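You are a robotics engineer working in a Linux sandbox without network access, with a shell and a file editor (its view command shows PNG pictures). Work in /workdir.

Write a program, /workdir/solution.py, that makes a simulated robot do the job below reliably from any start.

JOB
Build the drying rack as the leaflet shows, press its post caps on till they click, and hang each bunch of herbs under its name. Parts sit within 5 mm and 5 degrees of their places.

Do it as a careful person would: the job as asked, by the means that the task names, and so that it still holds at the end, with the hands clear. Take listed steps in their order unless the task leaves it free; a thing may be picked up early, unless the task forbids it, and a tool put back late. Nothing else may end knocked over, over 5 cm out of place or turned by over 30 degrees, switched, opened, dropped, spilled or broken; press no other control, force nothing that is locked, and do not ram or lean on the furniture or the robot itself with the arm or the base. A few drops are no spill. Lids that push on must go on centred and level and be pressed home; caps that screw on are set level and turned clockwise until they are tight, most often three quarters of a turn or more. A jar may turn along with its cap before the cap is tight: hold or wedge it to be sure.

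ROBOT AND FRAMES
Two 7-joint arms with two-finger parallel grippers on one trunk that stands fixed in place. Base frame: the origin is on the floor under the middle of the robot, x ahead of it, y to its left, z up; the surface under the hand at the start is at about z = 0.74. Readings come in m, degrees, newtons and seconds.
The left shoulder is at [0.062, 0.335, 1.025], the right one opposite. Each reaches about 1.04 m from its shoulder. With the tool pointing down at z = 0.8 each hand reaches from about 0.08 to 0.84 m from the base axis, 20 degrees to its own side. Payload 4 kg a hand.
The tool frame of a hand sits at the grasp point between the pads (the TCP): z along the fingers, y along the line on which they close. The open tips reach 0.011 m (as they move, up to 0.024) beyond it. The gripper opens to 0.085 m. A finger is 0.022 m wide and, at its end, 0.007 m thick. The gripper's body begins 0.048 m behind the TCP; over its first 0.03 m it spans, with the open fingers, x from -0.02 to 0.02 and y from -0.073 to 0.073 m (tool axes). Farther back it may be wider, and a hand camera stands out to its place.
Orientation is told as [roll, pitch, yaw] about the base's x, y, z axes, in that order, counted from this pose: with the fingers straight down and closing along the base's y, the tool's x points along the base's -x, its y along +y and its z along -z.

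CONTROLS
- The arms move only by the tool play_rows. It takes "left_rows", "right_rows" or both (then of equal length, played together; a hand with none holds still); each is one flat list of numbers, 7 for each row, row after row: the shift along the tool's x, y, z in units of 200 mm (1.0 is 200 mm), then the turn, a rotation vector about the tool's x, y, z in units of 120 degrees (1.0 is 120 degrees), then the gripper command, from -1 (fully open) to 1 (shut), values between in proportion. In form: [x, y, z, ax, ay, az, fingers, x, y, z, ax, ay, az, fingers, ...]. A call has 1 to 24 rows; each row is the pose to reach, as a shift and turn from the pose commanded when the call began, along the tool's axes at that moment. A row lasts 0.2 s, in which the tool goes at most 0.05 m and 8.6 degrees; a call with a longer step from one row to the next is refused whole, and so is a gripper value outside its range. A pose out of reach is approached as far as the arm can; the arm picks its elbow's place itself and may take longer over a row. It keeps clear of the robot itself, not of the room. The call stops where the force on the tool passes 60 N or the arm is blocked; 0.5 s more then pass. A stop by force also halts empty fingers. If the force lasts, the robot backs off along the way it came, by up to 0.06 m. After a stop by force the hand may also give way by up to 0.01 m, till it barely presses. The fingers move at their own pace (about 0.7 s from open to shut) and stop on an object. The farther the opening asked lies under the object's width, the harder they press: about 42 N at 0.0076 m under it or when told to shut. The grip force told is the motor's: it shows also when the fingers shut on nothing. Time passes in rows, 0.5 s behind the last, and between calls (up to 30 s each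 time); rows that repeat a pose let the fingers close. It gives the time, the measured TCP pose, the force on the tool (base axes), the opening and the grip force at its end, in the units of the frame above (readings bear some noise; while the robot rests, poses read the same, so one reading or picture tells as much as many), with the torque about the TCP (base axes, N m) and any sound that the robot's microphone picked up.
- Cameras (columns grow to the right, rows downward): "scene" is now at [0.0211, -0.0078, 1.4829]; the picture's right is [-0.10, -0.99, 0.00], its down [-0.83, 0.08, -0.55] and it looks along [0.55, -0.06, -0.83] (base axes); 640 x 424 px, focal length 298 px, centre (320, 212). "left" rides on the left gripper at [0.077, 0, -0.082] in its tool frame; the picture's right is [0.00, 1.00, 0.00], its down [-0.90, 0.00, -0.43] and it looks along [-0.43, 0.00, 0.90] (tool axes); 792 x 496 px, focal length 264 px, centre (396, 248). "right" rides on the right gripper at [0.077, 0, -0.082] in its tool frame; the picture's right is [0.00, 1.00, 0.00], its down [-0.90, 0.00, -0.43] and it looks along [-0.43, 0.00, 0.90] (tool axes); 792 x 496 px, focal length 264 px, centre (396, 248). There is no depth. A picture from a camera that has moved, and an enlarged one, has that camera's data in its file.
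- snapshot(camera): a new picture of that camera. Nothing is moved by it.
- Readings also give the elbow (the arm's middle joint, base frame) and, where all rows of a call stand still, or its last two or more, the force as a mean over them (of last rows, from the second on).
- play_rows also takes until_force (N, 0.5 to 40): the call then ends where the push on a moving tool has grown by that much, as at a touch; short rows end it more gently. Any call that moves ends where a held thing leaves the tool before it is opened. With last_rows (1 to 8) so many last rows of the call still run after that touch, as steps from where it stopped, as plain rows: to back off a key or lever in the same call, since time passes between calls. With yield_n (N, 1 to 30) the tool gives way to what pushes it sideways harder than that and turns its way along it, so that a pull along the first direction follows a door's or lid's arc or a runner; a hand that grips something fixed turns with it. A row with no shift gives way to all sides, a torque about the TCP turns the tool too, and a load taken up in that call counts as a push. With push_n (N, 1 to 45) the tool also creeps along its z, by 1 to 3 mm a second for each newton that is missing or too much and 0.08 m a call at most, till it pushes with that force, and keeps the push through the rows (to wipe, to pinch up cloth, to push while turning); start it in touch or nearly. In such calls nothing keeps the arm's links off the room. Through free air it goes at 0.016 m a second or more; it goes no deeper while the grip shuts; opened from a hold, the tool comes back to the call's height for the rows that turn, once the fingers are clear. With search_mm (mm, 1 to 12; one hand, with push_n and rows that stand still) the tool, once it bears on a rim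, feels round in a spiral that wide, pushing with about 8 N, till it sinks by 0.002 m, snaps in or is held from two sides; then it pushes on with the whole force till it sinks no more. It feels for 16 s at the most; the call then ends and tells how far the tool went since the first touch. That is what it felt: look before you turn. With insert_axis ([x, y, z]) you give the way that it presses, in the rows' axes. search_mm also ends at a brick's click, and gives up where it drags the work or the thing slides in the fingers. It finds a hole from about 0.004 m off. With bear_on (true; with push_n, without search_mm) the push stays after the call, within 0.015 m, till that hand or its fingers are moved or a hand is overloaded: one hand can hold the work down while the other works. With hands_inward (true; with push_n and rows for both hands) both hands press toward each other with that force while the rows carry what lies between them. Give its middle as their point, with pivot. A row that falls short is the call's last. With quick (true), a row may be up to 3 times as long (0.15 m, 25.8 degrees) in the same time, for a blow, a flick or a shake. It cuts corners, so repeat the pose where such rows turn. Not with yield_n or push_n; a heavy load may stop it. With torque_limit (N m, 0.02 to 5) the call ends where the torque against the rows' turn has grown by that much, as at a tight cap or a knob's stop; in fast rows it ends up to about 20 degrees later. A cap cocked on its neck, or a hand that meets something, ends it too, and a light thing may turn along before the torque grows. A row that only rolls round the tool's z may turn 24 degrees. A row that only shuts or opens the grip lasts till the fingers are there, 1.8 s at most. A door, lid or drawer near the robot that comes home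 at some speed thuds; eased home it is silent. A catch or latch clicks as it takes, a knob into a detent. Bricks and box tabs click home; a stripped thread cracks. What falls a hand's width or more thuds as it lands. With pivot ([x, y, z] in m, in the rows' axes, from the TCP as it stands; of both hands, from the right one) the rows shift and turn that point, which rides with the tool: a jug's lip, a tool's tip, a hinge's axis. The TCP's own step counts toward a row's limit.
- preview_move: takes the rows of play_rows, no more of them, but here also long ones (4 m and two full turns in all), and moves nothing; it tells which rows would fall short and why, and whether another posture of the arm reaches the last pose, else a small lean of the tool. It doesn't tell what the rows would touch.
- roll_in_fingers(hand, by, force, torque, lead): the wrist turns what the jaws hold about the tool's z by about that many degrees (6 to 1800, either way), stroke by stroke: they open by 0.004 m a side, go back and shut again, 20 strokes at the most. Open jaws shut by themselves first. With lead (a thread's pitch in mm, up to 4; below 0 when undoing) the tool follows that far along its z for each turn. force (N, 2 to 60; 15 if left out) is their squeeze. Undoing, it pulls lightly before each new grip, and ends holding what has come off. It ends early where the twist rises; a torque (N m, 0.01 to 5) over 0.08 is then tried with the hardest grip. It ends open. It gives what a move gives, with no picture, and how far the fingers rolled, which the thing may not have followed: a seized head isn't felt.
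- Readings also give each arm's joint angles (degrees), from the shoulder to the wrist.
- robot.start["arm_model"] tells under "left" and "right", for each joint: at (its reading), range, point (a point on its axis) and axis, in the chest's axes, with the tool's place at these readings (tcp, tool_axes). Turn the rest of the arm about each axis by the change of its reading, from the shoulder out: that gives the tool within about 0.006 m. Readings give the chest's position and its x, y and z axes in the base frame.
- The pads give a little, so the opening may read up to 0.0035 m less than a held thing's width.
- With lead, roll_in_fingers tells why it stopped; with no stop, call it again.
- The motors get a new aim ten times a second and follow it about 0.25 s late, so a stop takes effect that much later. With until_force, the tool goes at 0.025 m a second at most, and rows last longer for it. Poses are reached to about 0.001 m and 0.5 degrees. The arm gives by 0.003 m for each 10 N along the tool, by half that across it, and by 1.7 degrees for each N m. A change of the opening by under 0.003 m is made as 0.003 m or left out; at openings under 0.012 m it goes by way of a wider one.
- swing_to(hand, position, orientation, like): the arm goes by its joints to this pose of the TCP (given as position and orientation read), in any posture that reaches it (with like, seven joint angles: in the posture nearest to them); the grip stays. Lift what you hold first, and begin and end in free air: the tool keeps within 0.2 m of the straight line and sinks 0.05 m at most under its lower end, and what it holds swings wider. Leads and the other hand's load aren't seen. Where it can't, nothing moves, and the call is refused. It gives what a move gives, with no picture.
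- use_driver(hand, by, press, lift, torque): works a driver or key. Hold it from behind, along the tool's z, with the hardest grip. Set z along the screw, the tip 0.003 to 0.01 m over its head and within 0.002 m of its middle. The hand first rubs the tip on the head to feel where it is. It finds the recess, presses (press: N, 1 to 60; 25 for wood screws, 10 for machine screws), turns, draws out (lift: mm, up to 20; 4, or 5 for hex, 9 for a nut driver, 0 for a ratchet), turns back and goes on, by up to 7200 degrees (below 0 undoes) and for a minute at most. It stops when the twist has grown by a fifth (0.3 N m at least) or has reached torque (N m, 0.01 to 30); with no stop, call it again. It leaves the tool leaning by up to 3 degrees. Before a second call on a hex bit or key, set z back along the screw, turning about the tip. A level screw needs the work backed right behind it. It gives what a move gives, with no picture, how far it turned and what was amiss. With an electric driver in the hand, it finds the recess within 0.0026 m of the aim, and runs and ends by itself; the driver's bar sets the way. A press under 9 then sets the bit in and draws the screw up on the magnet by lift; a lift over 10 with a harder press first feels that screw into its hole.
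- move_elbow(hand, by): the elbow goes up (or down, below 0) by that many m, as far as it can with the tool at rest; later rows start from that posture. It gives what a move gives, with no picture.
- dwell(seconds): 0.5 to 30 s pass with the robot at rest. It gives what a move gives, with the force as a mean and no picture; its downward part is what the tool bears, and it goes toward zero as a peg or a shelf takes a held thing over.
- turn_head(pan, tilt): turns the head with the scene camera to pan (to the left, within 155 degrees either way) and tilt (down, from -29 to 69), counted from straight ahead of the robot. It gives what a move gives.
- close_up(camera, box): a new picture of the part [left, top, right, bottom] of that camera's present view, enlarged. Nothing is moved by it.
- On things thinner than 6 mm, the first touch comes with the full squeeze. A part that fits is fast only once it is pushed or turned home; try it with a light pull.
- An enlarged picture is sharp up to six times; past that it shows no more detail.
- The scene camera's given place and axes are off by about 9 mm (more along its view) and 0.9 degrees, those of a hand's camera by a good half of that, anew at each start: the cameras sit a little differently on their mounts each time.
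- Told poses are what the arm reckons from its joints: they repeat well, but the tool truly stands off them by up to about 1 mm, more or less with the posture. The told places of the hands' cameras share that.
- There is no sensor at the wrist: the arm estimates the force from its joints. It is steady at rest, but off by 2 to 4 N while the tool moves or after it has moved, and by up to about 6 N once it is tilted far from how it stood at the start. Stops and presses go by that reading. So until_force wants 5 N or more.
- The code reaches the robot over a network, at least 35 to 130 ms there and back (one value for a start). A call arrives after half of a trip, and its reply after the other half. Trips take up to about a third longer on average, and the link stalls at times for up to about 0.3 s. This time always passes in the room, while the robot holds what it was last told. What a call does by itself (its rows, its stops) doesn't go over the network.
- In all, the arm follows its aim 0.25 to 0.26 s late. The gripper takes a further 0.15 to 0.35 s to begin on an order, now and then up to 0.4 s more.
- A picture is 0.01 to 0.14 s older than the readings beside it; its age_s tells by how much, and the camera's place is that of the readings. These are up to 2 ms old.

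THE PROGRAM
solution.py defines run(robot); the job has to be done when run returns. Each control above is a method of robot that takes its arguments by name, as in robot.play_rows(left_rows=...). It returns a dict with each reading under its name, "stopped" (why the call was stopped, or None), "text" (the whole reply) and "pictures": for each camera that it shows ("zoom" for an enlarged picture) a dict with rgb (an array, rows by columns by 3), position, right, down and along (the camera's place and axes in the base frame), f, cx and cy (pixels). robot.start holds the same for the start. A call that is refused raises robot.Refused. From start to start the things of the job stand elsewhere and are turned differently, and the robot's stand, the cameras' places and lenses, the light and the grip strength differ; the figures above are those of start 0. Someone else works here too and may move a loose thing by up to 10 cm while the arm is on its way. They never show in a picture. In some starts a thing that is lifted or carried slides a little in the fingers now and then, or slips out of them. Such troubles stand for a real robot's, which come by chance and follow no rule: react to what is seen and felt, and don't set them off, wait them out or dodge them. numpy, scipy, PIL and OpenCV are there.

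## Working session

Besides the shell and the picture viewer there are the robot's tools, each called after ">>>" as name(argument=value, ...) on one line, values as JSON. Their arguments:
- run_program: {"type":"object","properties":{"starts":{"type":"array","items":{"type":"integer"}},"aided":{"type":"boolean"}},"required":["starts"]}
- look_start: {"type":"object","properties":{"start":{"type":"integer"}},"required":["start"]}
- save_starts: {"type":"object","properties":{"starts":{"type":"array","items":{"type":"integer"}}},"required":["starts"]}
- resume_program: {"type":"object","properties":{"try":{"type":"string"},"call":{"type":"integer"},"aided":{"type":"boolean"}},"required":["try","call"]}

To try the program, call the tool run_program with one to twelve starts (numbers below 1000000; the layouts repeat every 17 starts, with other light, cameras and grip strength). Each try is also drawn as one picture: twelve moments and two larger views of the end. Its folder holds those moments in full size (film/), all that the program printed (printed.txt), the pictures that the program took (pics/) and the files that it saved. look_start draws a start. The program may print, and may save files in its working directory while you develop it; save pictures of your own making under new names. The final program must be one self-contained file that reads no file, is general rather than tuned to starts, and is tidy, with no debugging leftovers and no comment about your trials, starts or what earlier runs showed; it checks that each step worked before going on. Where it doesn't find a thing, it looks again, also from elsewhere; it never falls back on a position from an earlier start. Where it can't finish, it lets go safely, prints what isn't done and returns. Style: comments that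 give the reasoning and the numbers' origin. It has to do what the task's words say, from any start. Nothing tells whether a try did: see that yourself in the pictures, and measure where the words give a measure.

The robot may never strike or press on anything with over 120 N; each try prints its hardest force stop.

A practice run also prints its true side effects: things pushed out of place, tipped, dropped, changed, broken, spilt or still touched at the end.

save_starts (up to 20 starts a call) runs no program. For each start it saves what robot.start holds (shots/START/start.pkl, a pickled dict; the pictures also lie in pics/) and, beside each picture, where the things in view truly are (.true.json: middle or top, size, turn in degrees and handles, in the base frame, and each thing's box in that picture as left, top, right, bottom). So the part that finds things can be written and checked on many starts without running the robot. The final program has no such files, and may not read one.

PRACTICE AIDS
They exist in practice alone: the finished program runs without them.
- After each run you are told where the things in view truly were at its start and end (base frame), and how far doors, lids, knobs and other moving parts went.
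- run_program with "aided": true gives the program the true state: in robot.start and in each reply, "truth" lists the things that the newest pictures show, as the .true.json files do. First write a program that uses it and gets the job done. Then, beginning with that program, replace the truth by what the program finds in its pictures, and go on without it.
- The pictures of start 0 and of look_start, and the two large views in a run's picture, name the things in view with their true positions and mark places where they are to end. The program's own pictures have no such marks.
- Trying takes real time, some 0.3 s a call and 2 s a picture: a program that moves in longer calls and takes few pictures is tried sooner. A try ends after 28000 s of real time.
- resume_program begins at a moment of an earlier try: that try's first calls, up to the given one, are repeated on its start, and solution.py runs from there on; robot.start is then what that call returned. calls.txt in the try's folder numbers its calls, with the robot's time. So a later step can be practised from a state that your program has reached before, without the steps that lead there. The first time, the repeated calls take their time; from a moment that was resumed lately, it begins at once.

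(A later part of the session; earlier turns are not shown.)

```bash
cd /workdir; cat src/20_shape.py src/25_parts.py
```

```text
# ---------------------------------------------------------------- shapes of the parts

class Shape:
    """What a camera sees of a part: straight edges, outlines of round rods, and the boxes
    that hide them. It is built in mm and kept in m."""

    BEVEL = 0.6 * MM  # the wood's edges are eased by about this radius

    def __init__(self):
        self.boxes, self.lines, self.rods = [], [], []

    def solid(self, lo, hi):
        self.boxes.append(np.sort(np.array([lo, hi], float), axis=0) * MM)

    def line(self, a, b, n1=(0, 0, 0), n2=(0, 0, 0)):
        """An edge from a to b; n1 and n2 are the normals of the faces that meet in it."""
        self.lines.append([np.array(a, float) * MM, np.array(b, float) * MM, n1, n2])

    def box_edges(self, lo, hi, without=()):
        """A box's edges, without those on the faces named as (axis, 0 for low or 1 for high)."""
        ends = np.sort(np.array([lo, hi], float), axis=0)
        for k in range(3):
            i, j = (k + 1) % 3, (k + 2) % 3
            for si, sj in itertools.product((0, 1), repeat=2):
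                if (i, si) not in without and (j, sj) not in without:
                    a, b = ends.copy()
                    a[i] = b[i] = ends[si, i]
                    a[j] = b[j] = ends[sj, j]
                    self.line(a, b, (2 * si - 1) * np.eye(3)[i], (2 * sj - 1) * np.eye(3)[j])

    def box(self, lo, hi, without=()):
        self.solid(lo, hi)
        self.box_edges(lo, hi, without)

    def mouth(self, centre, u, v, normal):
        """The rim of a rectangular hole with the half sides u and v."""
        c, u, v = (np.array(w, float) for w in (centre, u, v))
        for a, b in ((u, v), (-u, v), (v, u), (-v, u)):
            self.line(c + a - b, c + a + b, normal, -unit(a))

    def collar(self, x, outer, hole, z0, z1, without=()):
        """A square block at x with an upright square hole."""
        o, h = outer / 2, hole / 2
        self.box_edges((x - o, -o, z0), (x + o, o, z1), without)
        for s in (-1, 1):
            self.solid((x - o, s * h, z0), (x + o, s * o, z1))
            self.solid((x + s * h, -o, z0), (x + s * o, o, z1))
        self.mouth((x, 0, z1), h * X, h * Y, Z)

    def ring(self, centre, u, v, radius, pieces=16):
        t = np.linspace(0, 2 * np.pi, pieces + 1)[:, None]
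        r = radius / np.cos(np.pi / pieces)  # the pieces touch the circle at their middles
        points = np.array(centre, float) + r * (np.cos(t) * u + np.sin(t) * v)
            self.line(a, b)

    def rod(self, a, b, radius, end_radius=None):
        self.rods.append(np.r_[a, b, radius, radius if end_radius is None else end_radius] * MM)

    def done(self):
        self.boxes = np.array(self.boxes).reshape(-1, 2, 3)
        self.lines = np.array(self.lines, float).reshape(-1, 4, 3)
        self.rods = np.array(self.rods).reshape(-1, 8)
        return self

    @staticmethod
    def joined(pieces):
        """One shape of several (shape, pose), none of them turned but by right angles."""
        s = Shape()
        for shape, T in pieces:
            s.boxes += list(np.sort(apply(T, shape.boxes), axis=1))
            s.lines += list(np.concatenate([apply(T, shape.lines[:, :2]), shape.lines[:, 2:] @ T[:3, :3].T], axis=1))
            s.rods += list(np.hstack([apply(T, shape.rods[:, :3]), apply(T, shape.rods[:, 3:6]), shape.rods[:, 6:]]))
        return s.done()

    def edges(self, eye):
        """Both ends of every edge as seen from eye, in the part's frame."""
        a, b, n1, n2 = self.lines.transpose(1, 0, 2)
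        # An eased edge shows where its rounding is grazed by the view, or else at its middle.
        across = unit(np.cross(b - a, eye - a))
        across *= np.sign(np.sum(across * (n1 + n2), 1, keepdims=True))
        outline = np.sum(n1 * (eye - a), 1) * np.sum(n2 * (eye - a), 1) < 0
        inward = self.BEVEL * (np.where(outline[:, None], across, unit(n1 + n2)) - n1 - n2)
        p, q, rp, rq = self.rods[:, :3], self.rods[:, 3:6], self.rods[:, 6:7], self.rods[:, 7:]
        side = unit(np.cross(q - p, eye - p))
        return (np.vstack([a + inward, p + rp * side, p - rp * side]),
                np.vstack([b + inward, q + rq * side, q - rq * side]))


def hidden(boxes, points, eye, margin=0.0):
    """Which points lie behind one of the boxes (shrunk by margin), seen from eye."""
    if not len(boxes):
        return np.zeros(len(points), bool)
    if len(boxes) > 4:  # most rays miss the box around them all
        near = hidden(np.array([[boxes.min((0, 1)), boxes.max((0, 1))]]), points, eye)
        near[near] = np.any([hidden(boxes[i:i + 4], points[near], eye, margin) for i in range(0, len(boxes), 4)], axis=0)
        return near
    ray = eye - points
    ray = np.where(np.abs(ray) < 1e-9, 1e-9, ray)[:, None]
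    t0 = (boxes[None, :, 0] + margin - points[:, None]) / ray
    t1 = (boxes[None, :, 1] - margin - points[:, None]) / ray
    enter, leave = np.minimum(t0, t1).max(2), np.maximum(t0, t1).min(2)
    return ((enter < leave) & (leave > 0) & (enter < 1)).any(1)


def tip_reach(opening):
    """How far the finger tips stand beyond the TCP: they swing forward as they close, on
    links of 57 mm, from 11 mm when open to 24 mm."""
    return np.sqrt(0.057 ** 2 - (opening / 2 - 0.006) ** 2) - 0.0328


def finger_boxes(opening):
    """Pads, links and palm of a gripper as boxes in its tool frame."""
    y, z = opening / 2, tip_reach(opening)
    boxes = [[(-0.038, -0.045, -0.16), (0.038, 0.045, -0.075)], [(-0.02, -0.045, -0.08), (0.02, 0.045, -0.048)]]
    for s in (-1, 1):
        boxes += [[(-0.0115, s * y, z - 0.038), (0.0115, s * (y + 0.008), z + 0.0005)],
                  [(-0.0145, s * (y + 0.001), z - 0.055), (0.0145, s * (y + 0.027), z - 0.036)],
                  [(-0.02, s * y * 0.5, -0.08), (0.02, s * (y * 0.6 + 0.048), z - 0.048)]]
    return np.sort(np.array(boxes), axis=1)


# The sizes are in mm, measured on the parts in close pictures. The rack's frame is the base's:
# x along it, y to the back, z up from its underside. The lettered side is its front.
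POST_X = 135           # sockets, screen ears and rail holes from the middle
SOCKET_TOP = 34
SOCKET_FLOOR = 4
POST_SHOULDER = 241    # from the post's foot, as are the next two
POST_TIP = 270
KEY_HOLES = (52, 94)   # middles of the 9 x 13 holes for the 8 x 12 keys
RAIL_HEIGHT = 18
CAP_HEIGHT = 28
PEG_PITCH = 39
PEG_TIP = 49           # from the rail's middle line; the knob is its last 6 mm
LOOP = 14.1            # from the middle of a bunch's diamond loop to its corners


def base_shape():
    s = Shape()
    s.box((-160, -55, 0), (160, 55, 18.5))
    for x in (-POST_X, POST_X):
        s.collar(x, 44, 20.8, 18.5, SOCKET_TOP, without=[(2, 0)])
    return s.done()


def post_shape():
    """Its foot is at the origin and its key holes run along y."""
    s = Shape()
    s.box((-10, -10, 0), (10, 10, POST_SHOULDER))
    s.rod((0, 0, POST_SHOULDER), (0, 0, POST_TIP - 3), 6)
    s.rod((0, 0, POST_TIP - 3), (0, 0, POST_TIP), 6, 3.5)
    s.ring((0, 0, POST_TIP), X, Y, 3.5, 8)
    s.solid((-4.5, -4.5, POST_SHOULDER), (4.5, 4.5, POST_TIP))
    for z, side in itertools.product(KEY_HOLES, (-1, 1)):
        s.mouth((0, 10 * side, z), 4.5 * X, 6.4 * Z, side * Y)
    return s.done()


def screen_shape():
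    s = Shape()
    s.box_edges((-113, -45, 0), (113, 45, 16))
    s.mouth((0, 0, 16), 105 * X, 37 * Y, Z)
    for side in (-1, 1):
        s.solid((-113, 45 * side, 0), (113, 37 * side, 16))
        s.solid((114 * side, -45, 0), (105 * side, 45, 16))
        s.collar(POST_X * side, 42, 22.5, 0, 16, without=[(0, int(side < 0))])
        s.mouth((POST_X * side, 0, 0), 11.25 * X, 11.25 * Y, -Z)
    return s.done()


def peg_x(index):
    return (index - 2.5) * PEG_PITCH


def rail_shape():
    """Its pegs point to the front, each under a 37 x 17 label."""
    s = Shape()
    s.box((-152, -12, 0), (152, 12, RAIL_HEIGHT))
    for side, z in itertools.product((-1, 1), (0, RAIL_HEIGHT)):
        s.ring((POST_X * side, 0, z), X, Y, 6.5)
    for x in map(peg_x, range(6)):
        s.rod((x, -12, 9), (x, 6 - PEG_TIP, 9), 2.9)
        s.rod((x, 6 - PEG_TIP, 9), (x, 3.5 - PEG_TIP, 9), 3, 4.8)
        s.rod((x, 2.5 - PEG_TIP, 9), (x, -PEG_TIP, 9), 4.8, 2.8)
        s.solid((x - 2.2, -12, 6.8), (x + 2.2, -PEG_TIP, 11.2))
        corners = np.array([(-1, -1, 0), (1, -1, 0), (1, 1, 0), (-1, 1, 0)]) * (18.5, 8.5, 0) + (x, 0, RAIL_HEIGHT)
        for i in range(4):
            s.line(corners[i - 1], corners[i])
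    return s.done()


def key_shape():
    """Its shaft runs along y from the origin, where the head begins. The tip tapers sideways only."""
    s = Shape()
    s.box((-10, -29, -6), (10, 0, 6))
    s.box((-4, 0, -6), (4, 37, 6), without=[(1, 0), (1, 1)])
    s.solid((-1.6, 37, -6), (1.6, 42, 6))
    for a in (-1, 1):
        s.line((-1.6, 42, 6 * a), (1.6, 42, 6 * a), Y, a * Z)
        s.line((1.6 * a, 42, -6), (1.6 * a, 42, 6))
        for b in (-1, 1):
            s.line((4 * a, 37, 6 * b), (1.6 * a, 42, 6 * b), a * X, b * Z)
    return s.done()


def cap_shape():
    """Its mouth is at the origin and its dome at +z."""
    s = Shape()
    profile = ((0, 11), (15, 11), (19, 10.3), (23, 8.4), (26, 5.5))
    for (z0, r0), (z1, r1) in zip(profile, profile[1:]):
        s.rod((0, 0, z0), (0, 0, z1), r0, r1)
    s.ring((0, 0, 0), X, Y, 10.8)
    s.ring((0, 0, 0), X, Y, 7.1, 12)  # its bore is chamfered
    s.ring((0, 0, 1.2), X, Y, 5.9, 12)
    s.solid((-9.8, -4.5, 0), (9.8, 4.5, 19))
    s.solid((-4.5, -9.8, 0), (4.5, 9.8, 19))
    s.solid((-7.6, -7.6, 0), (7.6, 7.6, 20))
    s.solid((-4, -4, 0), (4, 4, 27))
    return s.done()


def bunch_shape():
    """The middle of its loop is the origin; it hangs along -z, and a peg passes along y."""
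    s = Shape()
    corners = LOOP * np.array([X, Z, -X, -Z])
    for i in range(4):
        s.rod(corners[i - 1], corners[i], 1.35)
    s.rod((0, 0, -36), (0, 0, -19), 6.2)      # the twine
    s.rod((0, 0, -19), (0, 0, -13.5), 4.5)    # the stems' ends
    s.solid((-4.3, -4.3, -50), (4.3, 4.3, -14))
    s.solid((-8, -7, -70), (8, 7, -50))
    s.solid((-13, -11, -104), (13, 11, -70))
    return s.done()


def pad_shape(opening):
    """What a hand's own camera sees of its 22 x 37.5 pads, in the tool frame: the dark inner
    faces and the pale strips beside them."""
    s = Shape()
    y, z = opening / 2 / MM, tip_reach(opening) / MM
    for side in (-1, 1):
        s.line((-11, side * y, z - 3), (-11, side * y, z - 37))
        s.line((-8, side * y, z), (8, side * y, z))
        for out in (1.1, 6.3):
            s.line((11, side * (y + out), z - 3), (11, side * (y + out), z - 37))
        s.line((11, side * (y + 1.5), z - 37.5), (11, side * (y + 6), z - 37.5))
    return s.done()


class Kind:
    """A kind of part: its shape, how many the kit has, its outer bulk (boxes, mm), its tone
    and the ways it can lie on the table, the usual one first."""

    def __init__(self, name, shape, count, bulk, tone, lies):
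        self.name, self.shape, self.count, self.tone = name, shape, count, tone
        self.bulk = np.sort(np.array(bulk, float), axis=1) * MM
        self.corners = np.array([c for lo, hi in self.bulk for c in itertools.product(*zip(lo, hi))])
        self.middle = (self.corners.min(0) + self.corners.max(0)) / 2
        self.length = np.ptp(self.corners, axis=0).max()
        self.balls = self.filled()
        self.rests = [shift(z=-apply(R, self.corners - self.middle)[:, 2].min()) @ R @ pose(-self.middle) for R in lies]

    def lie(self, T):
        """How it lies at T: the nearest of its rests, and the heading by which that is turned."""
        rest = max(self.rests, key=lambda rest: rest[2, :3] @ T[2, :3])
        return rest, heading((T @ inv(rest))[:, 0])

    def filled(self):
        """The bulk filled with balls (x, y, z, radius), for keeping it clear while it is carried."""
        balls = []
        for lo, hi in self.bulk:
            radius = max((hi - lo).min() / 2, 6 * MM)
            steps = [np.linspace(a + radius, b - radius, int((b - a) / radius / 2.5) + 1) if b - a > 2.6 * radius
                     else [(a + b) / 2] for a, b in zip(lo, hi)]
            balls += [(*c, 1.3 * radius) for c in itertools.product(*steps)]
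        return np.array(balls)


FLAT = np.eye(4)
BASE = Kind("base", base_shape(), 1, [[(-160, -55, 0), (160, 55, 18.5)], [(-157, -22, 18), (-113, 22, 34)],
                                      [(113, -22, 18), (157, 22, 34)]], "dark", [FLAT])
POST = Kind("post", post_shape(), 2, [[(-10, -10, 0), (10, 10, 241)], [(-6, -6, 241), (6, 6, 270)]], "light",
            [turn(Y, 90), turn(Y, 90) @ turn(Z, 90)])
SCREEN = Kind("screen", screen_shape(), 2,
              [[(-113, -45, 0), (113, -37, 16)], [(-113, 37, 0), (113, 45, 16)], [(-113, -45, 0), (-105, 45, 16)],
               [(105, -45, 0), (113, 45, 16)], [(-156, -21, 0), (-113, 21, 16)], [(113, -21, 0), (156, 21, 16)]],
              "light", [FLAT])
RAIL = Kind("rail", rail_shape(), 1, [[(-152, -12, 0), (152, 12, 18)]]
            + [[(peg_x(i) - 4, -PEG_TIP, 5), (peg_x(i) + 4, -12, 13)] for i in range(6)], "light", [FLAT])
KEY = Kind("key", key_shape(), 4, [[(-10, -29, -6), (10, 0, 6)], [(-4, 0, -6), (4, 42, 6)]], "dark", [FLAT, turn(Y, 90)])
CAP = Kind("cap", cap_shape(), 2, [[(-11, -11, 0), (11, 11, 17)], [(-8, -8, 17), (8, 8, 23)], [(-4, -4, 23), (4, 4, 28)]],
           "dark", [turn(X, angle) for angle in (90, 0, 120, 150)])  # the facets of its dome let it rest aslant
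BUNCH = Kind("bunch", bunch_shape(), 6, [[(-15, -12, -108), (15, 12, -68)], [(-9, -8, -68), (9, 8, -48)],
                                         [(-6, -6, -48), (6, 6, -14)], [(-15, -1, -14), (15, 1, 16)]], "herb", [turn(X, 90)])
KINDS = (SCREEN, BASE, RAIL, POST, BUNCH, KEY, CAP)  # large first: their outlines hold look-alikes of the small
```

```bash
cd /workdir; cat src/30_fit.py src/35_find.py
```

```text
# ---------------------------------------------------------------- pictures and edge fitting

def camera_pose(picture):
    axes = np.array([picture["right"], picture["down"], picture["along"]]).T
    return pose(picture["position"], Rotation.from_matrix(axes).as_matrix())


def unblocked(points, eye):
    return np.zeros(len(points), bool)


class View:
    """A picture with its camera. mount corrects the camera's told place; blocked tells which
    points the robot itself hides."""

    def __init__(self, camera, picture, mount=np.eye(4), blocked=unblocked):
        self.camera, self.blocked = camera, blocked
        self.T = camera_pose(picture) @ mount
        self.f, self.centre = picture["f"], np.array([picture["cx"], picture["cy"]]) - 0.5
        self.smooth = cv2.GaussianBlur(np.asarray(picture["rgb"], np.float32), (0, 0), 0.7)
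        self.size = np.array(self.smooth.shape[1::-1])

    @property
    def eye(self):
        return self.T[:3, 3]

    def project(self, points, T=None):
        """Pixels and depths of points, for the camera at T if given."""
        c = apply(inv(self.T if T is None else T), points)
        return self.f * c[..., :2] / np.maximum(c[..., 2:], 1e-3) + self.centre, c[..., 2]

    def shows(self, points, border=3):
        uv, depth = self.project(points)
        seen = (depth > 0.03) & (uv > border).all(-1) & (uv < self.size - 1 - border).all(-1)
        seen[seen] = ~self.blocked(points[seen], self.eye)
        return seen

    def at(self, image, uv):
        """Values of an image of this view at any array of pixels."""
        flat = uv.reshape(-1, 2).astype(np.float32)
        count = len(flat)
        flat = np.resize(flat, (count // 1000 + 1, 1000, 2))  # OpenCV limits a map's sides
        values = cv2.remap(image, flat, None, cv2.INTER_LINEAR, borderMode=cv2.BORDER_REPLICATE)
        return values.reshape(flat.size // 2, -1)[:count].reshape(uv.shape[:-1] + image.shape[2:])


class Edges:
    """Short pieces of a shape's visible edges in one view, each with the picture's edge
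    strength along a line across it, out to reach (m at the part) on either side."""

    STEPS = 41  # samples on each line

    def __init__(self, view, shape, T, reach, others=(), keep=None):
        self.view = view
        eye = apply(inv(T), view.eye)
        a, b = shape.edges(eye)
        # Pieces of about 10 pixels, but 2 to 8 mm: long enough to average the grain away.
        piece = np.clip(10 * np.linalg.norm((a + b) / 2 - eye, axis=1) / view.f, 2 * MM, 8 * MM)
        counts = np.maximum(1, np.linalg.norm(b - a, axis=1) // piece).astype(int)
        edge = np.repeat(np.arange(len(a)), counts)
        part = np.concatenate([(np.arange(n) + 0.5) / n for n in counts])
        half = ((b - a) / counts[:, None] * 0.35)[edge]
        points = a[edge] + part[:, None] * (b - a)[edge]
        if keep is not None:
            points, half = points[keep(points)], half[keep(points)]
        world = apply(T, points)
        seen = view.shows(world, 6)
        seen[seen] = ~hidden(shape.boxes, (points + 1.2 * MM * unit(eye - points))[seen], eye, 0.25 * MM)
        for other, place in others:
            near = apply(inv(place), world[seen] + 1.2 * MM * unit(view.eye - world[seen]))
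            seen[seen] = ~hidden(other.boxes, near, apply(inv(place), view.eye))
        uv, depth = view.project(world)
        along = view.project(apply(T, points + half))[0] - uv
        seen &= np.linalg.norm(along, axis=1) > 0.14 * view.f * np.linalg.norm(half, axis=1) / np.abs(depth)
        self.points, self.uv, along = points[seen], uv[seen], along[seen]
        self.normal = unit(along)[:, ::-1] * (1, -1)
        self.pixel = depth[seen] / view.f  # size of a pixel at each piece, m
        self.step = np.maximum(reach / self.pixel / (self.STEPS // 2), 0.25)  # pixels
        self.strength = self.profiles(along) if seen.any() else np.zeros((0, self.STEPS))

    def profiles(self, along):
        offsets = np.arange(self.STEPS) - self.STEPS // 2
        line = self.uv[:, None] + (self.step[:, None] * offsets)[..., None] * self.normal[:, None]
        gap = (np.maximum(self.step, 1.0)[:, None] * self.normal)[:, None]
        ahead, behind = (sum(self.view.at(self.view.smooth, line + t * along[:, None] + side)
                             for t in np.linspace(-1, 1, 5)) / 5 for side in (gap, -gap))
        # Taken relative to the light about it, an edge is as strong in the shade as in the sun.
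        r, g, b = ((ahead - behind) / (ahead.mean(1, keepdims=True) + 14)).transpose(2, 0, 1)
        return np.sqrt(((r + g + b) / 3) ** 2 + (r - b) ** 2 + (g - (r + b) / 2) ** 2)

    def offsets(self, T, camera):
        """Where the pieces fall on their lines (pixels) for these poses of part and camera."""
        uv = self.view.project(apply(T, self.points), camera)[0]
        return np.sum((uv - self.uv) * self.normal, axis=1)

    def nearest(self, offsets, width):
        """The edge that best suits each piece, as an offset, with a weight from 0 to 1. Strong
        edges count more, and those further off than width (m) less."""
        g = self.strength
        mid = g[:, 1:-1]
        peak = (mid > g[:, :-2]) & (mid >= g[:, 2:])
        fine = 0.5 * (g[:, :-2] - g[:, 2:]) / np.minimum(g[:, :-2] - 2 * mid + g[:, 2:], -1e-6)
        place = (np.arange(1, self.STEPS - 1) - self.STEPS // 2 + np.clip(fine, -1, 1)) * self.step[:, None]
        width = np.maximum(width / self.pixel, 0.7)[:, None]
        worth = peak * mid ** 2 / (mid ** 2 + 0.12 ** 2) / (1 + ((place - offsets[:, None]) / width) ** 2) ** 2
        best = worth.argmax(1)[:, None]
        return np.take_along_axis(place, best, 1)[:, 0], np.take_along_axis(worth, best, 1)[:, 0]

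    @property
    def noise(self):
        """Scatter of a measured edge in pixels: a third of a pixel, and 0.15 mm for its easing."""
        return np.hypot(0.35, 0.15 * MM / self.pixel)


def slopes(function, count):
    """Derivatives at zero of a function of so many small numbers."""
    value = function(np.zeros(count))
    return np.array([function(1e-5 * e) - value for e in np.eye(count)]).T / 1e-5


def best_offset(edges, J, sigma):
    """Searches the range that sigma allows for the change of pose that lays most pieces on
    edges. Plain descent would settle on whichever edge happens to be next."""
    rng = np.random.default_rng(0)
    strength = np.vstack([e.strength for e in edges]).astype(np.float32)
    rows = np.arange(0, len(J), 1 + len(J) // 500)
    strength = strength / (strength + 0.2)
    J = (J / np.concatenate([e.step for e in edges])[:, None])[rows]
    best = np.zeros(len(sigma))
    for scale, blur in ((1.0, 2.0), (0.4, 1.3), (0.15, 0.8)):
        smooth = cv2.GaussianBlur(strength, (13, 1), blur, borderType=cv2.BORDER_CONSTANT)
        tries = best + np.vstack([0 * best, rng.normal(size=(1200, len(sigma))) * sigma * scale])
        index = np.clip(np.rint(tries @ J.T).astype(int) + Edges.STEPS // 2, 0, Edges.STEPS - 1)
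        score = smooth[rows, index].mean(1) * (1 - 0.01 * np.sum((tries / sigma) ** 2, axis=1))
        best = tries[score.argmax()]
    return best


class Guess:
    """A pose that fit() may improve: T may be off by sigma along and about the axes of frame.
    With a shape it is a part's pose, and keep may choose the edges to go by. Without one it is
    the correction of a camera's place, in the camera's own axes."""

    def __init__(self, shape, T, sigma, frame, keep=None):
        self.shape, self.T, self.sigma, self.frame, self.keep = shape, T, np.maximum(sigma, 1e-6), frame, keep
        self.shown = 0    # how many pieces of its edges are in view
        self.share = 0.0  # of these, how many were found where the pose puts them
        self.score = 0.0  # the same as a sum, to choose between poses that show more or fewer edges

    def at(self, x):
        return self.frame @ twist(x) @ inv(self.frame) @ self.T

    def reach(self):
        """How far its edges may lie from where they are expected."""
        points = 0.7 * Z[None] if self.shape is None else apply(self.T, self.shape.edges(Z)[0])
        if self.keep is not None:
            points = points[self.keep(apply(inv(self.T), points))]
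        lever = np.linalg.norm(apply(inv(self.frame), points), axis=1).max(initial=0)
        return 2.5 * max(self.sigma[:3].max(), lever * self.sigma[3:].max())


def fit(guesses, views, others=(), cameras=None):
    """Moves the guesses till their edges match the views. others are (shape, pose) of things
    that may hide them; cameras maps a camera to the guess of its correction."""
    cameras = cameras or {}
    unknowns = list(guesses) + list(cameras.values())
    slot = {id(u): slice(6 * i, 6 * i + 6) for i, u in enumerate(unknowns)}
    sigma = np.concatenate([u.sigma for u in unknowns])
    x = np.zeros(len(sigma))
    told = {id(v): v.T for v in views}

    def eye(view, x):
        camera = cameras.get(view.camera)
        return told[id(view)] if camera is None else told[id(view)] @ camera.at(x[slot[id(camera)]])

    def offsets(guess, edges, x):
        return edges.offsets(guess.at(x[slot[id(guess)]]), eye(edges.view, x))

    def measure(reach):
        """All edge pieces, with how each moves with the unknowns."""
        pieces, rows = [], []
        for view in views:
            view.T = eye(view, x)
            for g in guesses:
                rest = list(others) + [(o.shape, o.at(x[slot[id(o)]])) for o in guesses if o is not g]
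                edges = Edges(view, g.shape, g.at(x[slot[id(g)]]), reach(g), rest, g.keep)
                if len(edges.uv):
                    J = np.zeros((len(edges.uv), len(x)))
                    for u in filter(None, (g, cameras.get(view.camera))):
                        spot = np.eye(len(x))[slot[id(u)]]
                        J[:, slot[id(u)]] = slopes(lambda d: offsets(g, edges, x + d @ spot), 6)
                    pieces.append((g, edges))
                    rows.append(J)
        return pieces, np.vstack(rows or [np.zeros((0, len(x)))])

    def search(group, reach):
        pieces, J = measure(reach)
        for u in group:
            mine = np.abs(J[:, slot[id(u)]]).sum(1) > 0
            ends = np.cumsum([len(e.uv) for _, e in pieces])
            edges = [e for (_, e), end in zip(pieces, ends) if mine[end - 1]]
            if edges:
                x[slot[id(u)]] += best_offset(edges, J[mine][:, slot[id(u)]], u.sigma)

    loose = [c for c in cameras.values() if c.reach() > 3 * MM]
    if loose:
        search(loose, lambda g: min(max(c.reach() for c in loose), 45 * MM))
    search(guesses, lambda g: np.clip(g.reach(), 2 * MM, 20 * MM))
    found = {}
    for reach in (3 * MM, 1.5 * MM):
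        pieces, J = measure(lambda g: reach)
        if not pieces:
            break
        noise = np.concatenate([e.noise for _, e in pieces])
        for width in np.geomspace(reach / 3, 0.35 * MM, 4):
            now = [offsets(g, e, x) for g, e in pieces]
            found = {(id(g), id(e)): e.nearest(o, width) for (g, e), o in zip(pieces, now)}
            place, weight = np.hstack(list(found.values()))
            # Neighbouring pieces share their errors, so four count as one against the prior.
            w = weight / noise ** 2 / 4
            x += np.linalg.solve(J.T * w @ J + np.diag(sigma ** -2), J.T @ (w * (place - np.concatenate(now))) - x / sigma ** 2)
    for view in views:
        view.T = eye(view, x)
    for u in unknowns:
        weights = np.concatenate([w for (owner, _), (_, w) in found.items() if owner == id(u)] or [[]])
        u.T, u.shown = u.at(x[slot[id(u)]]), len(weights)
        u.share, u.score = np.sum(weights > 0.25) / max(u.shown, 8), np.sum(weights - 0.3)


# ---------------------------------------------------------------- finding parts on the table

TABLE = 0.74   # the height that the task gives; the survey refines it
LIKELY = 0.47  # parts in plain view score 0.6 to 0.95, and look-alikes under 0.45


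def tones(view):
    """The picture as brightness, warmth (red over blue) and green, in logarithms and relative
    to the table, which cancels the light's strength and cast. The table's colour is the
    commonest one that a camera first sees at table height ahead of the robot."""
    if not hasattr(view, "tones"):
        r, g, b = np.log(view.smooth + 14).transpose(2, 0, 1)
        colour = np.dstack([(r + g + b) / 3, r - b, g - (r + b) / 2])
        if view.camera.table is None:
            points = Plan((0.4, -0.5), (0.9, 0.5), 0.01).points(TABLE)
            sample = view.at(colour, view.project(points[view.shows(points)])[0])
            alike = cdist(sample[::10, 1:], sample[:, 1:]) < 0.06
            view.camera.table = np.median(sample[alike[alike.sum(1).argmax()]], axis=0)
        sample = colour[::3, ::3].reshape(-1, 3)
        sample = sample[sample[:, 0] > np.log(55)]  # the black fingers have no colour to speak of
        table = sample[np.abs(sample[:, 1:] - view.camera.table[1:]).max(1) < 0.06]
        view.tones = colour - (np.median(table, axis=0) if len(table) > 1000 else view.camera.table)
        # Shade moves the table's colour by up to 0.1; the palest flowers lie 0.3 from it.
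        view.things = np.clip((np.hypot(view.tones[..., 1], 1.6 * view.tones[..., 2]) - 0.11) / 0.12, 0, 1)
        view.wood = np.clip((view.tones[..., 1] - 0.25) / 0.2, 0, 1)  # wood is 0.6 to 0.8 warmer
    return view.tones


def colours(views, points, shapes=(), of="tones"):
    """The tones (or the share of things other than bare table) at points, averaged over the
    views that show them; NaN where none does."""
    total, count = 0.0, np.zeros(len(points))
    for view in views:
        tones(view)
        seen = view.shows(points)
        for shape, T in shapes:
            seen[seen] = ~hidden(shape.boxes, apply(inv(T), points[seen]), apply(inv(T), view.eye))
        weight = seen / np.sum((points - view.eye) ** 2, axis=1) ** 2  # near views are the sharper
        values = view.at(getattr(view, of), view.project(points)[0]).reshape(len(points), -1)
        total, count = total + weight[:, None] * values, count + weight
    return total / np.where(count > 0, count, np.nan)[:, None]


def average(values, otherwise):
    values = values[np.isfinite(values).all(1)]
    return values.mean(0) if len(values) >= 3 else np.full(values.shape[1], otherwise)


class Plan:
    """A grid over the table, seen from above: rows along x, columns along y."""

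    def __init__(self, lo, hi, cell):
        self.lo, self.cell = np.array(lo[:2], float), cell
        self.shape = tuple(np.ceil((np.array(hi[:2]) - self.lo) / cell).astype(int) + 1)

    def point(self, index, z=0.0):
        index = np.asarray(index, float)
        return np.concatenate([self.lo + index * self.cell, np.full(index.shape[:-1] + (1,), z)], axis=-1)

    def points(self, z):
        return self.point(np.indices(self.shape).reshape(2, -1).T, z)

    def index(self, points):
        return (np.asarray(points)[..., :2] - self.lo) / self.cell

    def footprint(self, boxes, T, margin=0.0):
        mask = np.zeros(self.shape, np.uint8)
        for lo, hi in boxes:
            corners = apply(T, list(itertools.product(*zip(lo - margin, hi + margin))))
            hull = cv2.convexHull(np.rint(16 * self.index(corners)[:, ::-1]).astype(np.int32))
            cv2.fillConvexPoly(mask, hull, 1, cv2.LINE_8, 4)
        return mask > 0

    def outline(self, kind, T, margin=0.0):
        return binary_fill_holes(self.footprint(kind.bulk, T, margin))


def hull(mask):
    outline = cv2.convexHull(np.argwhere(mask)[:, ::-1].astype(np.int32))
    return cv2.fillConvexPoly(np.zeros(mask.shape, np.uint8), outline, 1) > 0


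def centred(kind, cell):
    """A grid about the origin that holds a part at any turn."""
    half = np.ceil((kind.length / 2 * 1.1 + 0.02) / cell) * cell
    return Plan((-half, -half), (half - cell / 2, half - cell / 2), cell)


def template(kind, T, cell):
    """A part's plan at T as weights: the part sums to 1, a band of table round it to -1."""
    plan = centred(kind, cell)
    inside = plan.footprint(kind.shape.boxes, T, -cell / 3)
    filled = binary_fill_holes(plan.footprint(kind.bulk if kind is not BUNCH else kind.shape.boxes, T))
    gap = distance_transform_edt(~filled) * cell
    band = (gap > 3 * MM) & (gap < 11 * MM)
    return (inside / inside.sum() - band / band.sum()).astype(np.float32)


def candidates(kind, rest, plan, things, level, count):
    """The poses at which a part's plan best matches the map of things, which is NaN off the table."""
    off, things = binary_dilation(np.isnan(things), iterations=3), np.nan_to_num(things, nan=1.0)
    step = 3 if kind.length > 0.2 else 10
    best, yaws = np.full(plan.shape, -1.0, np.float32), np.zeros(plan.shape)
    for yaw in range(0, 360, step):
        score = cv2.filter2D(things, -1, template(kind, turn(Z, yaw) @ rest, plan.cell), borderType=cv2.BORDER_REPLICATE)
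        yaws[score > best] = yaw
        best = np.maximum(best, score)
    found, best[off] = [], -1
    while len(found) < count and best.max() > 0.35:
        index = np.unravel_index(best.argmax(), best.shape)
        found.append(pose(plan.point(index, level)) @ turn(Z, yaws[index]))
        best[plan.outline(kind, found[-1] @ rest, 8 * MM)] = -1
        best[index] = -1
    return found


def lying(kind, T, mm, degrees, height=0.7, tilt=0.15):
    """The guess for a part that lies on the table."""
    if kind is BUNCH:  # it has no flat face to lie level on
        height, tilt = max(height, 2.0), 3.0
    elif kind is CAP and T[2, 2] < -0.2:  # nor has a dome
        tilt = 8.0
    return Guess(kind.shape, T, spread((mm, mm, height), (tilt, tilt, degrees)), pose(apply(T, kind.middle)))


def likeness(kind, T, views, others=()):
    """How well the pictures show this part lying at T, from 0 to 1: it must cover its place
    in its own tone, with bare table about it."""
    rng = np.random.default_rng(0)
    boxes = kind.shape.boxes
    sizes = np.cbrt(np.prod(boxes[:, 1] - boxes[:, 0], axis=1))  # so that pegs and tenons have a say
    picked = boxes[rng.choice(len(boxes), 300, p=sizes / sizes.sum())]
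    inner = apply(T, picked[:, 0] + rng.uniform(0.15, 0.85, (300, 3)) * (picked[:, 1] - picked[:, 0]))
    corners = apply(T, kind.corners)
    plan = Plan(corners.min(0) - 0.012, corners.max(0) + 0.012, 2 * MM)
    gap = distance_transform_edt(~plan.outline(kind, T)) * plan.cell
    band = plan.point(np.argwhere((gap > 3 * MM) & (gap < 8 * MM)), corners[:, 2].min())
    cover = colours(views, inner, others, "things")
    if np.isfinite(cover).mean() < 0.25:
        return 0.0
    about = colours(views, band, list(others) + [(kind.shape, T)], "things" if kind is BUNCH else "wood")
    bare = 1 - average(about, 1.0)[0]
    light, warmth, green = np.nanmedian(colours(views, inner, others), axis=0)
    # Walnut is 0.3 to 0.9 darker than the table, the pale wood about as bright. Glare may pale either.
    amiss = {"dark": sum((light > -0.1, warmth < 0.35, green > 0.03)), "light": sum((light < -0.3, warmth < 0.35)),
             "herb": 9 * (stems(T, views) < 0.06)}[kind.tone]
    return average(cover, 0.0)[0] * bare * 0.75 ** amiss


def patch(T, x, y, z):
    """Points that fill a box (ranges in mm) of a part at T."""
    return apply(T, np.array(list(itertools.product(*(np.linspace(*r, 6) for r in (x, y, z))))) * MM)


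def stems(T, views):
    """How green a bunch at T is between its twine and its flowers."""
    return average(colours(views, patch(T, (-3, 3), (-3, 3), (-60, -42))), 0.0)[2]


def flowers(T, views):
    return average(colours(views, patch(T, (-9, 9), (-4, 4), (-100, -78))), 0.0)


def labels(T, views):
    return np.array([average(colours(views, patch(T, peg_x(i) + np.array([-15, 15]), (-6, 6), (RAIL_HEIGHT,) * 2)), 0.0)
                     for i in range(6)])


def settle(kind, T, views, others, mm, **leeway):
    """A score from 0 to 1 for a part lying within some mm of T, and its fitted guess."""
    guess = lying(kind, T, mm, mm / 2 if kind.length > 0.2 else 10 if kind is CAP else 5, **leeway)
    fit([guess], views, others)
    return likeness(kind, guess.T, views, others) * (0.5 + 0.5 * guess.share), guess


def settle_aslant(kind, poses, views, others):
    """The good fits of a part that has fallen with one end onto another, some 20 mm high, near
    one of these poses. With so much freedom, half of the edges may match by chance."""
    rng, tilt, tries = np.random.default_rng(0), min(10, np.degrees(0.01 / kind.length)), []
    for T in itertools.islice(itertools.cycle(poses), 100):
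        middle = pose(apply(T, kind.middle))
        T = shift(z=rng.uniform(0, 0.012)) @ middle @ twist(rng.normal(size=6) * spread(2, 1.5 * tilt)) @ inv(middle) @ T
        tries.append(settle(kind, T, views, others, 3.0, height=4.0, tilt=tilt))
    return [t for t in tries if t[1].share > 0.65]


def look_alikes(kind, place, rests):
    """The poses of a part in these rests at a place on the table. From afar a post's foot is
    hardly told from its top, or a cap's mouth from its dome or side."""
    yaws = {POST: (0, 180), RAIL: (0, 180), KEY: (0, 180), CAP: range(0, 360, 30)}.get(kind, (0,))
    return [place @ turn(Z, yaw) @ rest for rest in rests for yaw in yaws]


def spot(kind, rests, views, plan, things, level, others, count):
    """The poses of up to count parts of a kind, the likeliest first. things is the map of what
    is still unexplained, and others are the (shape, pose) of the parts already known."""
    found = []
    for rest in rests:
        for place in candidates(kind, rest, plan, things, level, count + 2):
            score, guess = max((settle(kind, T, views, others, 3.0) for T in look_alikes(kind, place, [rest])), key=lambda t: t[0])
            found.append((score * (1 if rest is rests[0] else 0.85), guess))  # in doubt, the usual rest
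    note(kind.name, np.array(sorted((f[0] for f in found), reverse=True)))  # dev
    distinct = []
    for score, guess in sorted(found, key=lambda t: -t[0]):
        middle = apply(guess.T, kind.middle)
        # A long part that runs out of the pictures would match anywhere along its length.
        whole = np.any([view.shows(apply(guess.T, kind.corners)) for view in views], axis=0).mean() > 0.85
        if score > LIKELY and whole and all(np.linalg.norm(apply(U, kind.middle) - middle) > 0.02 for U in distinct):
            distinct.append(guess.T)
    return distinct[:count]


def reconcile(views, points):
    """For each hand's camera, the turn about its TCP that makes the views agree best on where
    among these points things lie. It is rough, but unlike edges it has no false rests."""
    cameras = list(dict.fromkeys(v.camera for v in views))
    seen = np.array([v.shows(points, 10) for v in views])
    blurred = [cv2.GaussianBlur(v.things, (0, 0), 2.5) for v in views]

    def turns(x):
        return {c: inv(c.on_tool) @ twist(np.r_[0, 0, 0, r]) @ c.on_tool for c, r in zip(cameras, x.reshape(-1, 3))}

    def mismatch(x):
        maps = np.array([v.at(b, v.project(points, v.T @ turns(x)[v.camera])[0]) for v, b in zip(views, blurred)])
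        return (maps - (maps * seen).sum(0) / np.maximum(seen.sum(0), 1))[seen]

    x, step = np.zeros(3 * len(cameras)), np.radians(0.2)
    for _ in range(8):
        J = np.array([mismatch(x + e) - mismatch(x - e) for e in step * np.eye(len(x))]).T / (2 * step)
        x -= np.linalg.lstsq(J, mismatch(x), rcond=None)[0]
    return turns(x)


def calibrate_on_pads(camera, views):
    """The shift of a hand's camera that lays the open pads where it sees them. Its place is told to
    about 4 mm across its view and 7 mm along it, and the search goes four times as far."""
    views = [copy.copy(view) for view in views if view.camera is camera]
    for view in views:
        view.T, view.blocked = camera.on_tool, unblocked
    shape, origin = pad_shape(camera.hand.width), np.eye(4)
    shifts = itertools.product(range(-15, 16, 5), range(-15, 16, 5), range(-28, 29, 7))
    tries = [Guess(shape, pose(camera.on_tool[:3, :3] @ s * MM), spread(2.5, 0), origin) for s in shifts]
    for pads in tries:
        fit([pads], views)
    pads = Guess(shape, max(tries, key=lambda guess: guess.score).T, spread(1, 0), origin)
    fit([pads], views)
    note("pads", pads.share, pads.shown, pads.T[:3, 3] / MM)  # dev
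    if pads.share < 0.6:  # a right fit finds nine tenths of their edges, a false one half
        raise Trouble(f"the {camera.name} camera can't make out its own pads")
    return inv(camera.on_tool) @ inv(pads.T) @ camera.on_tool
```

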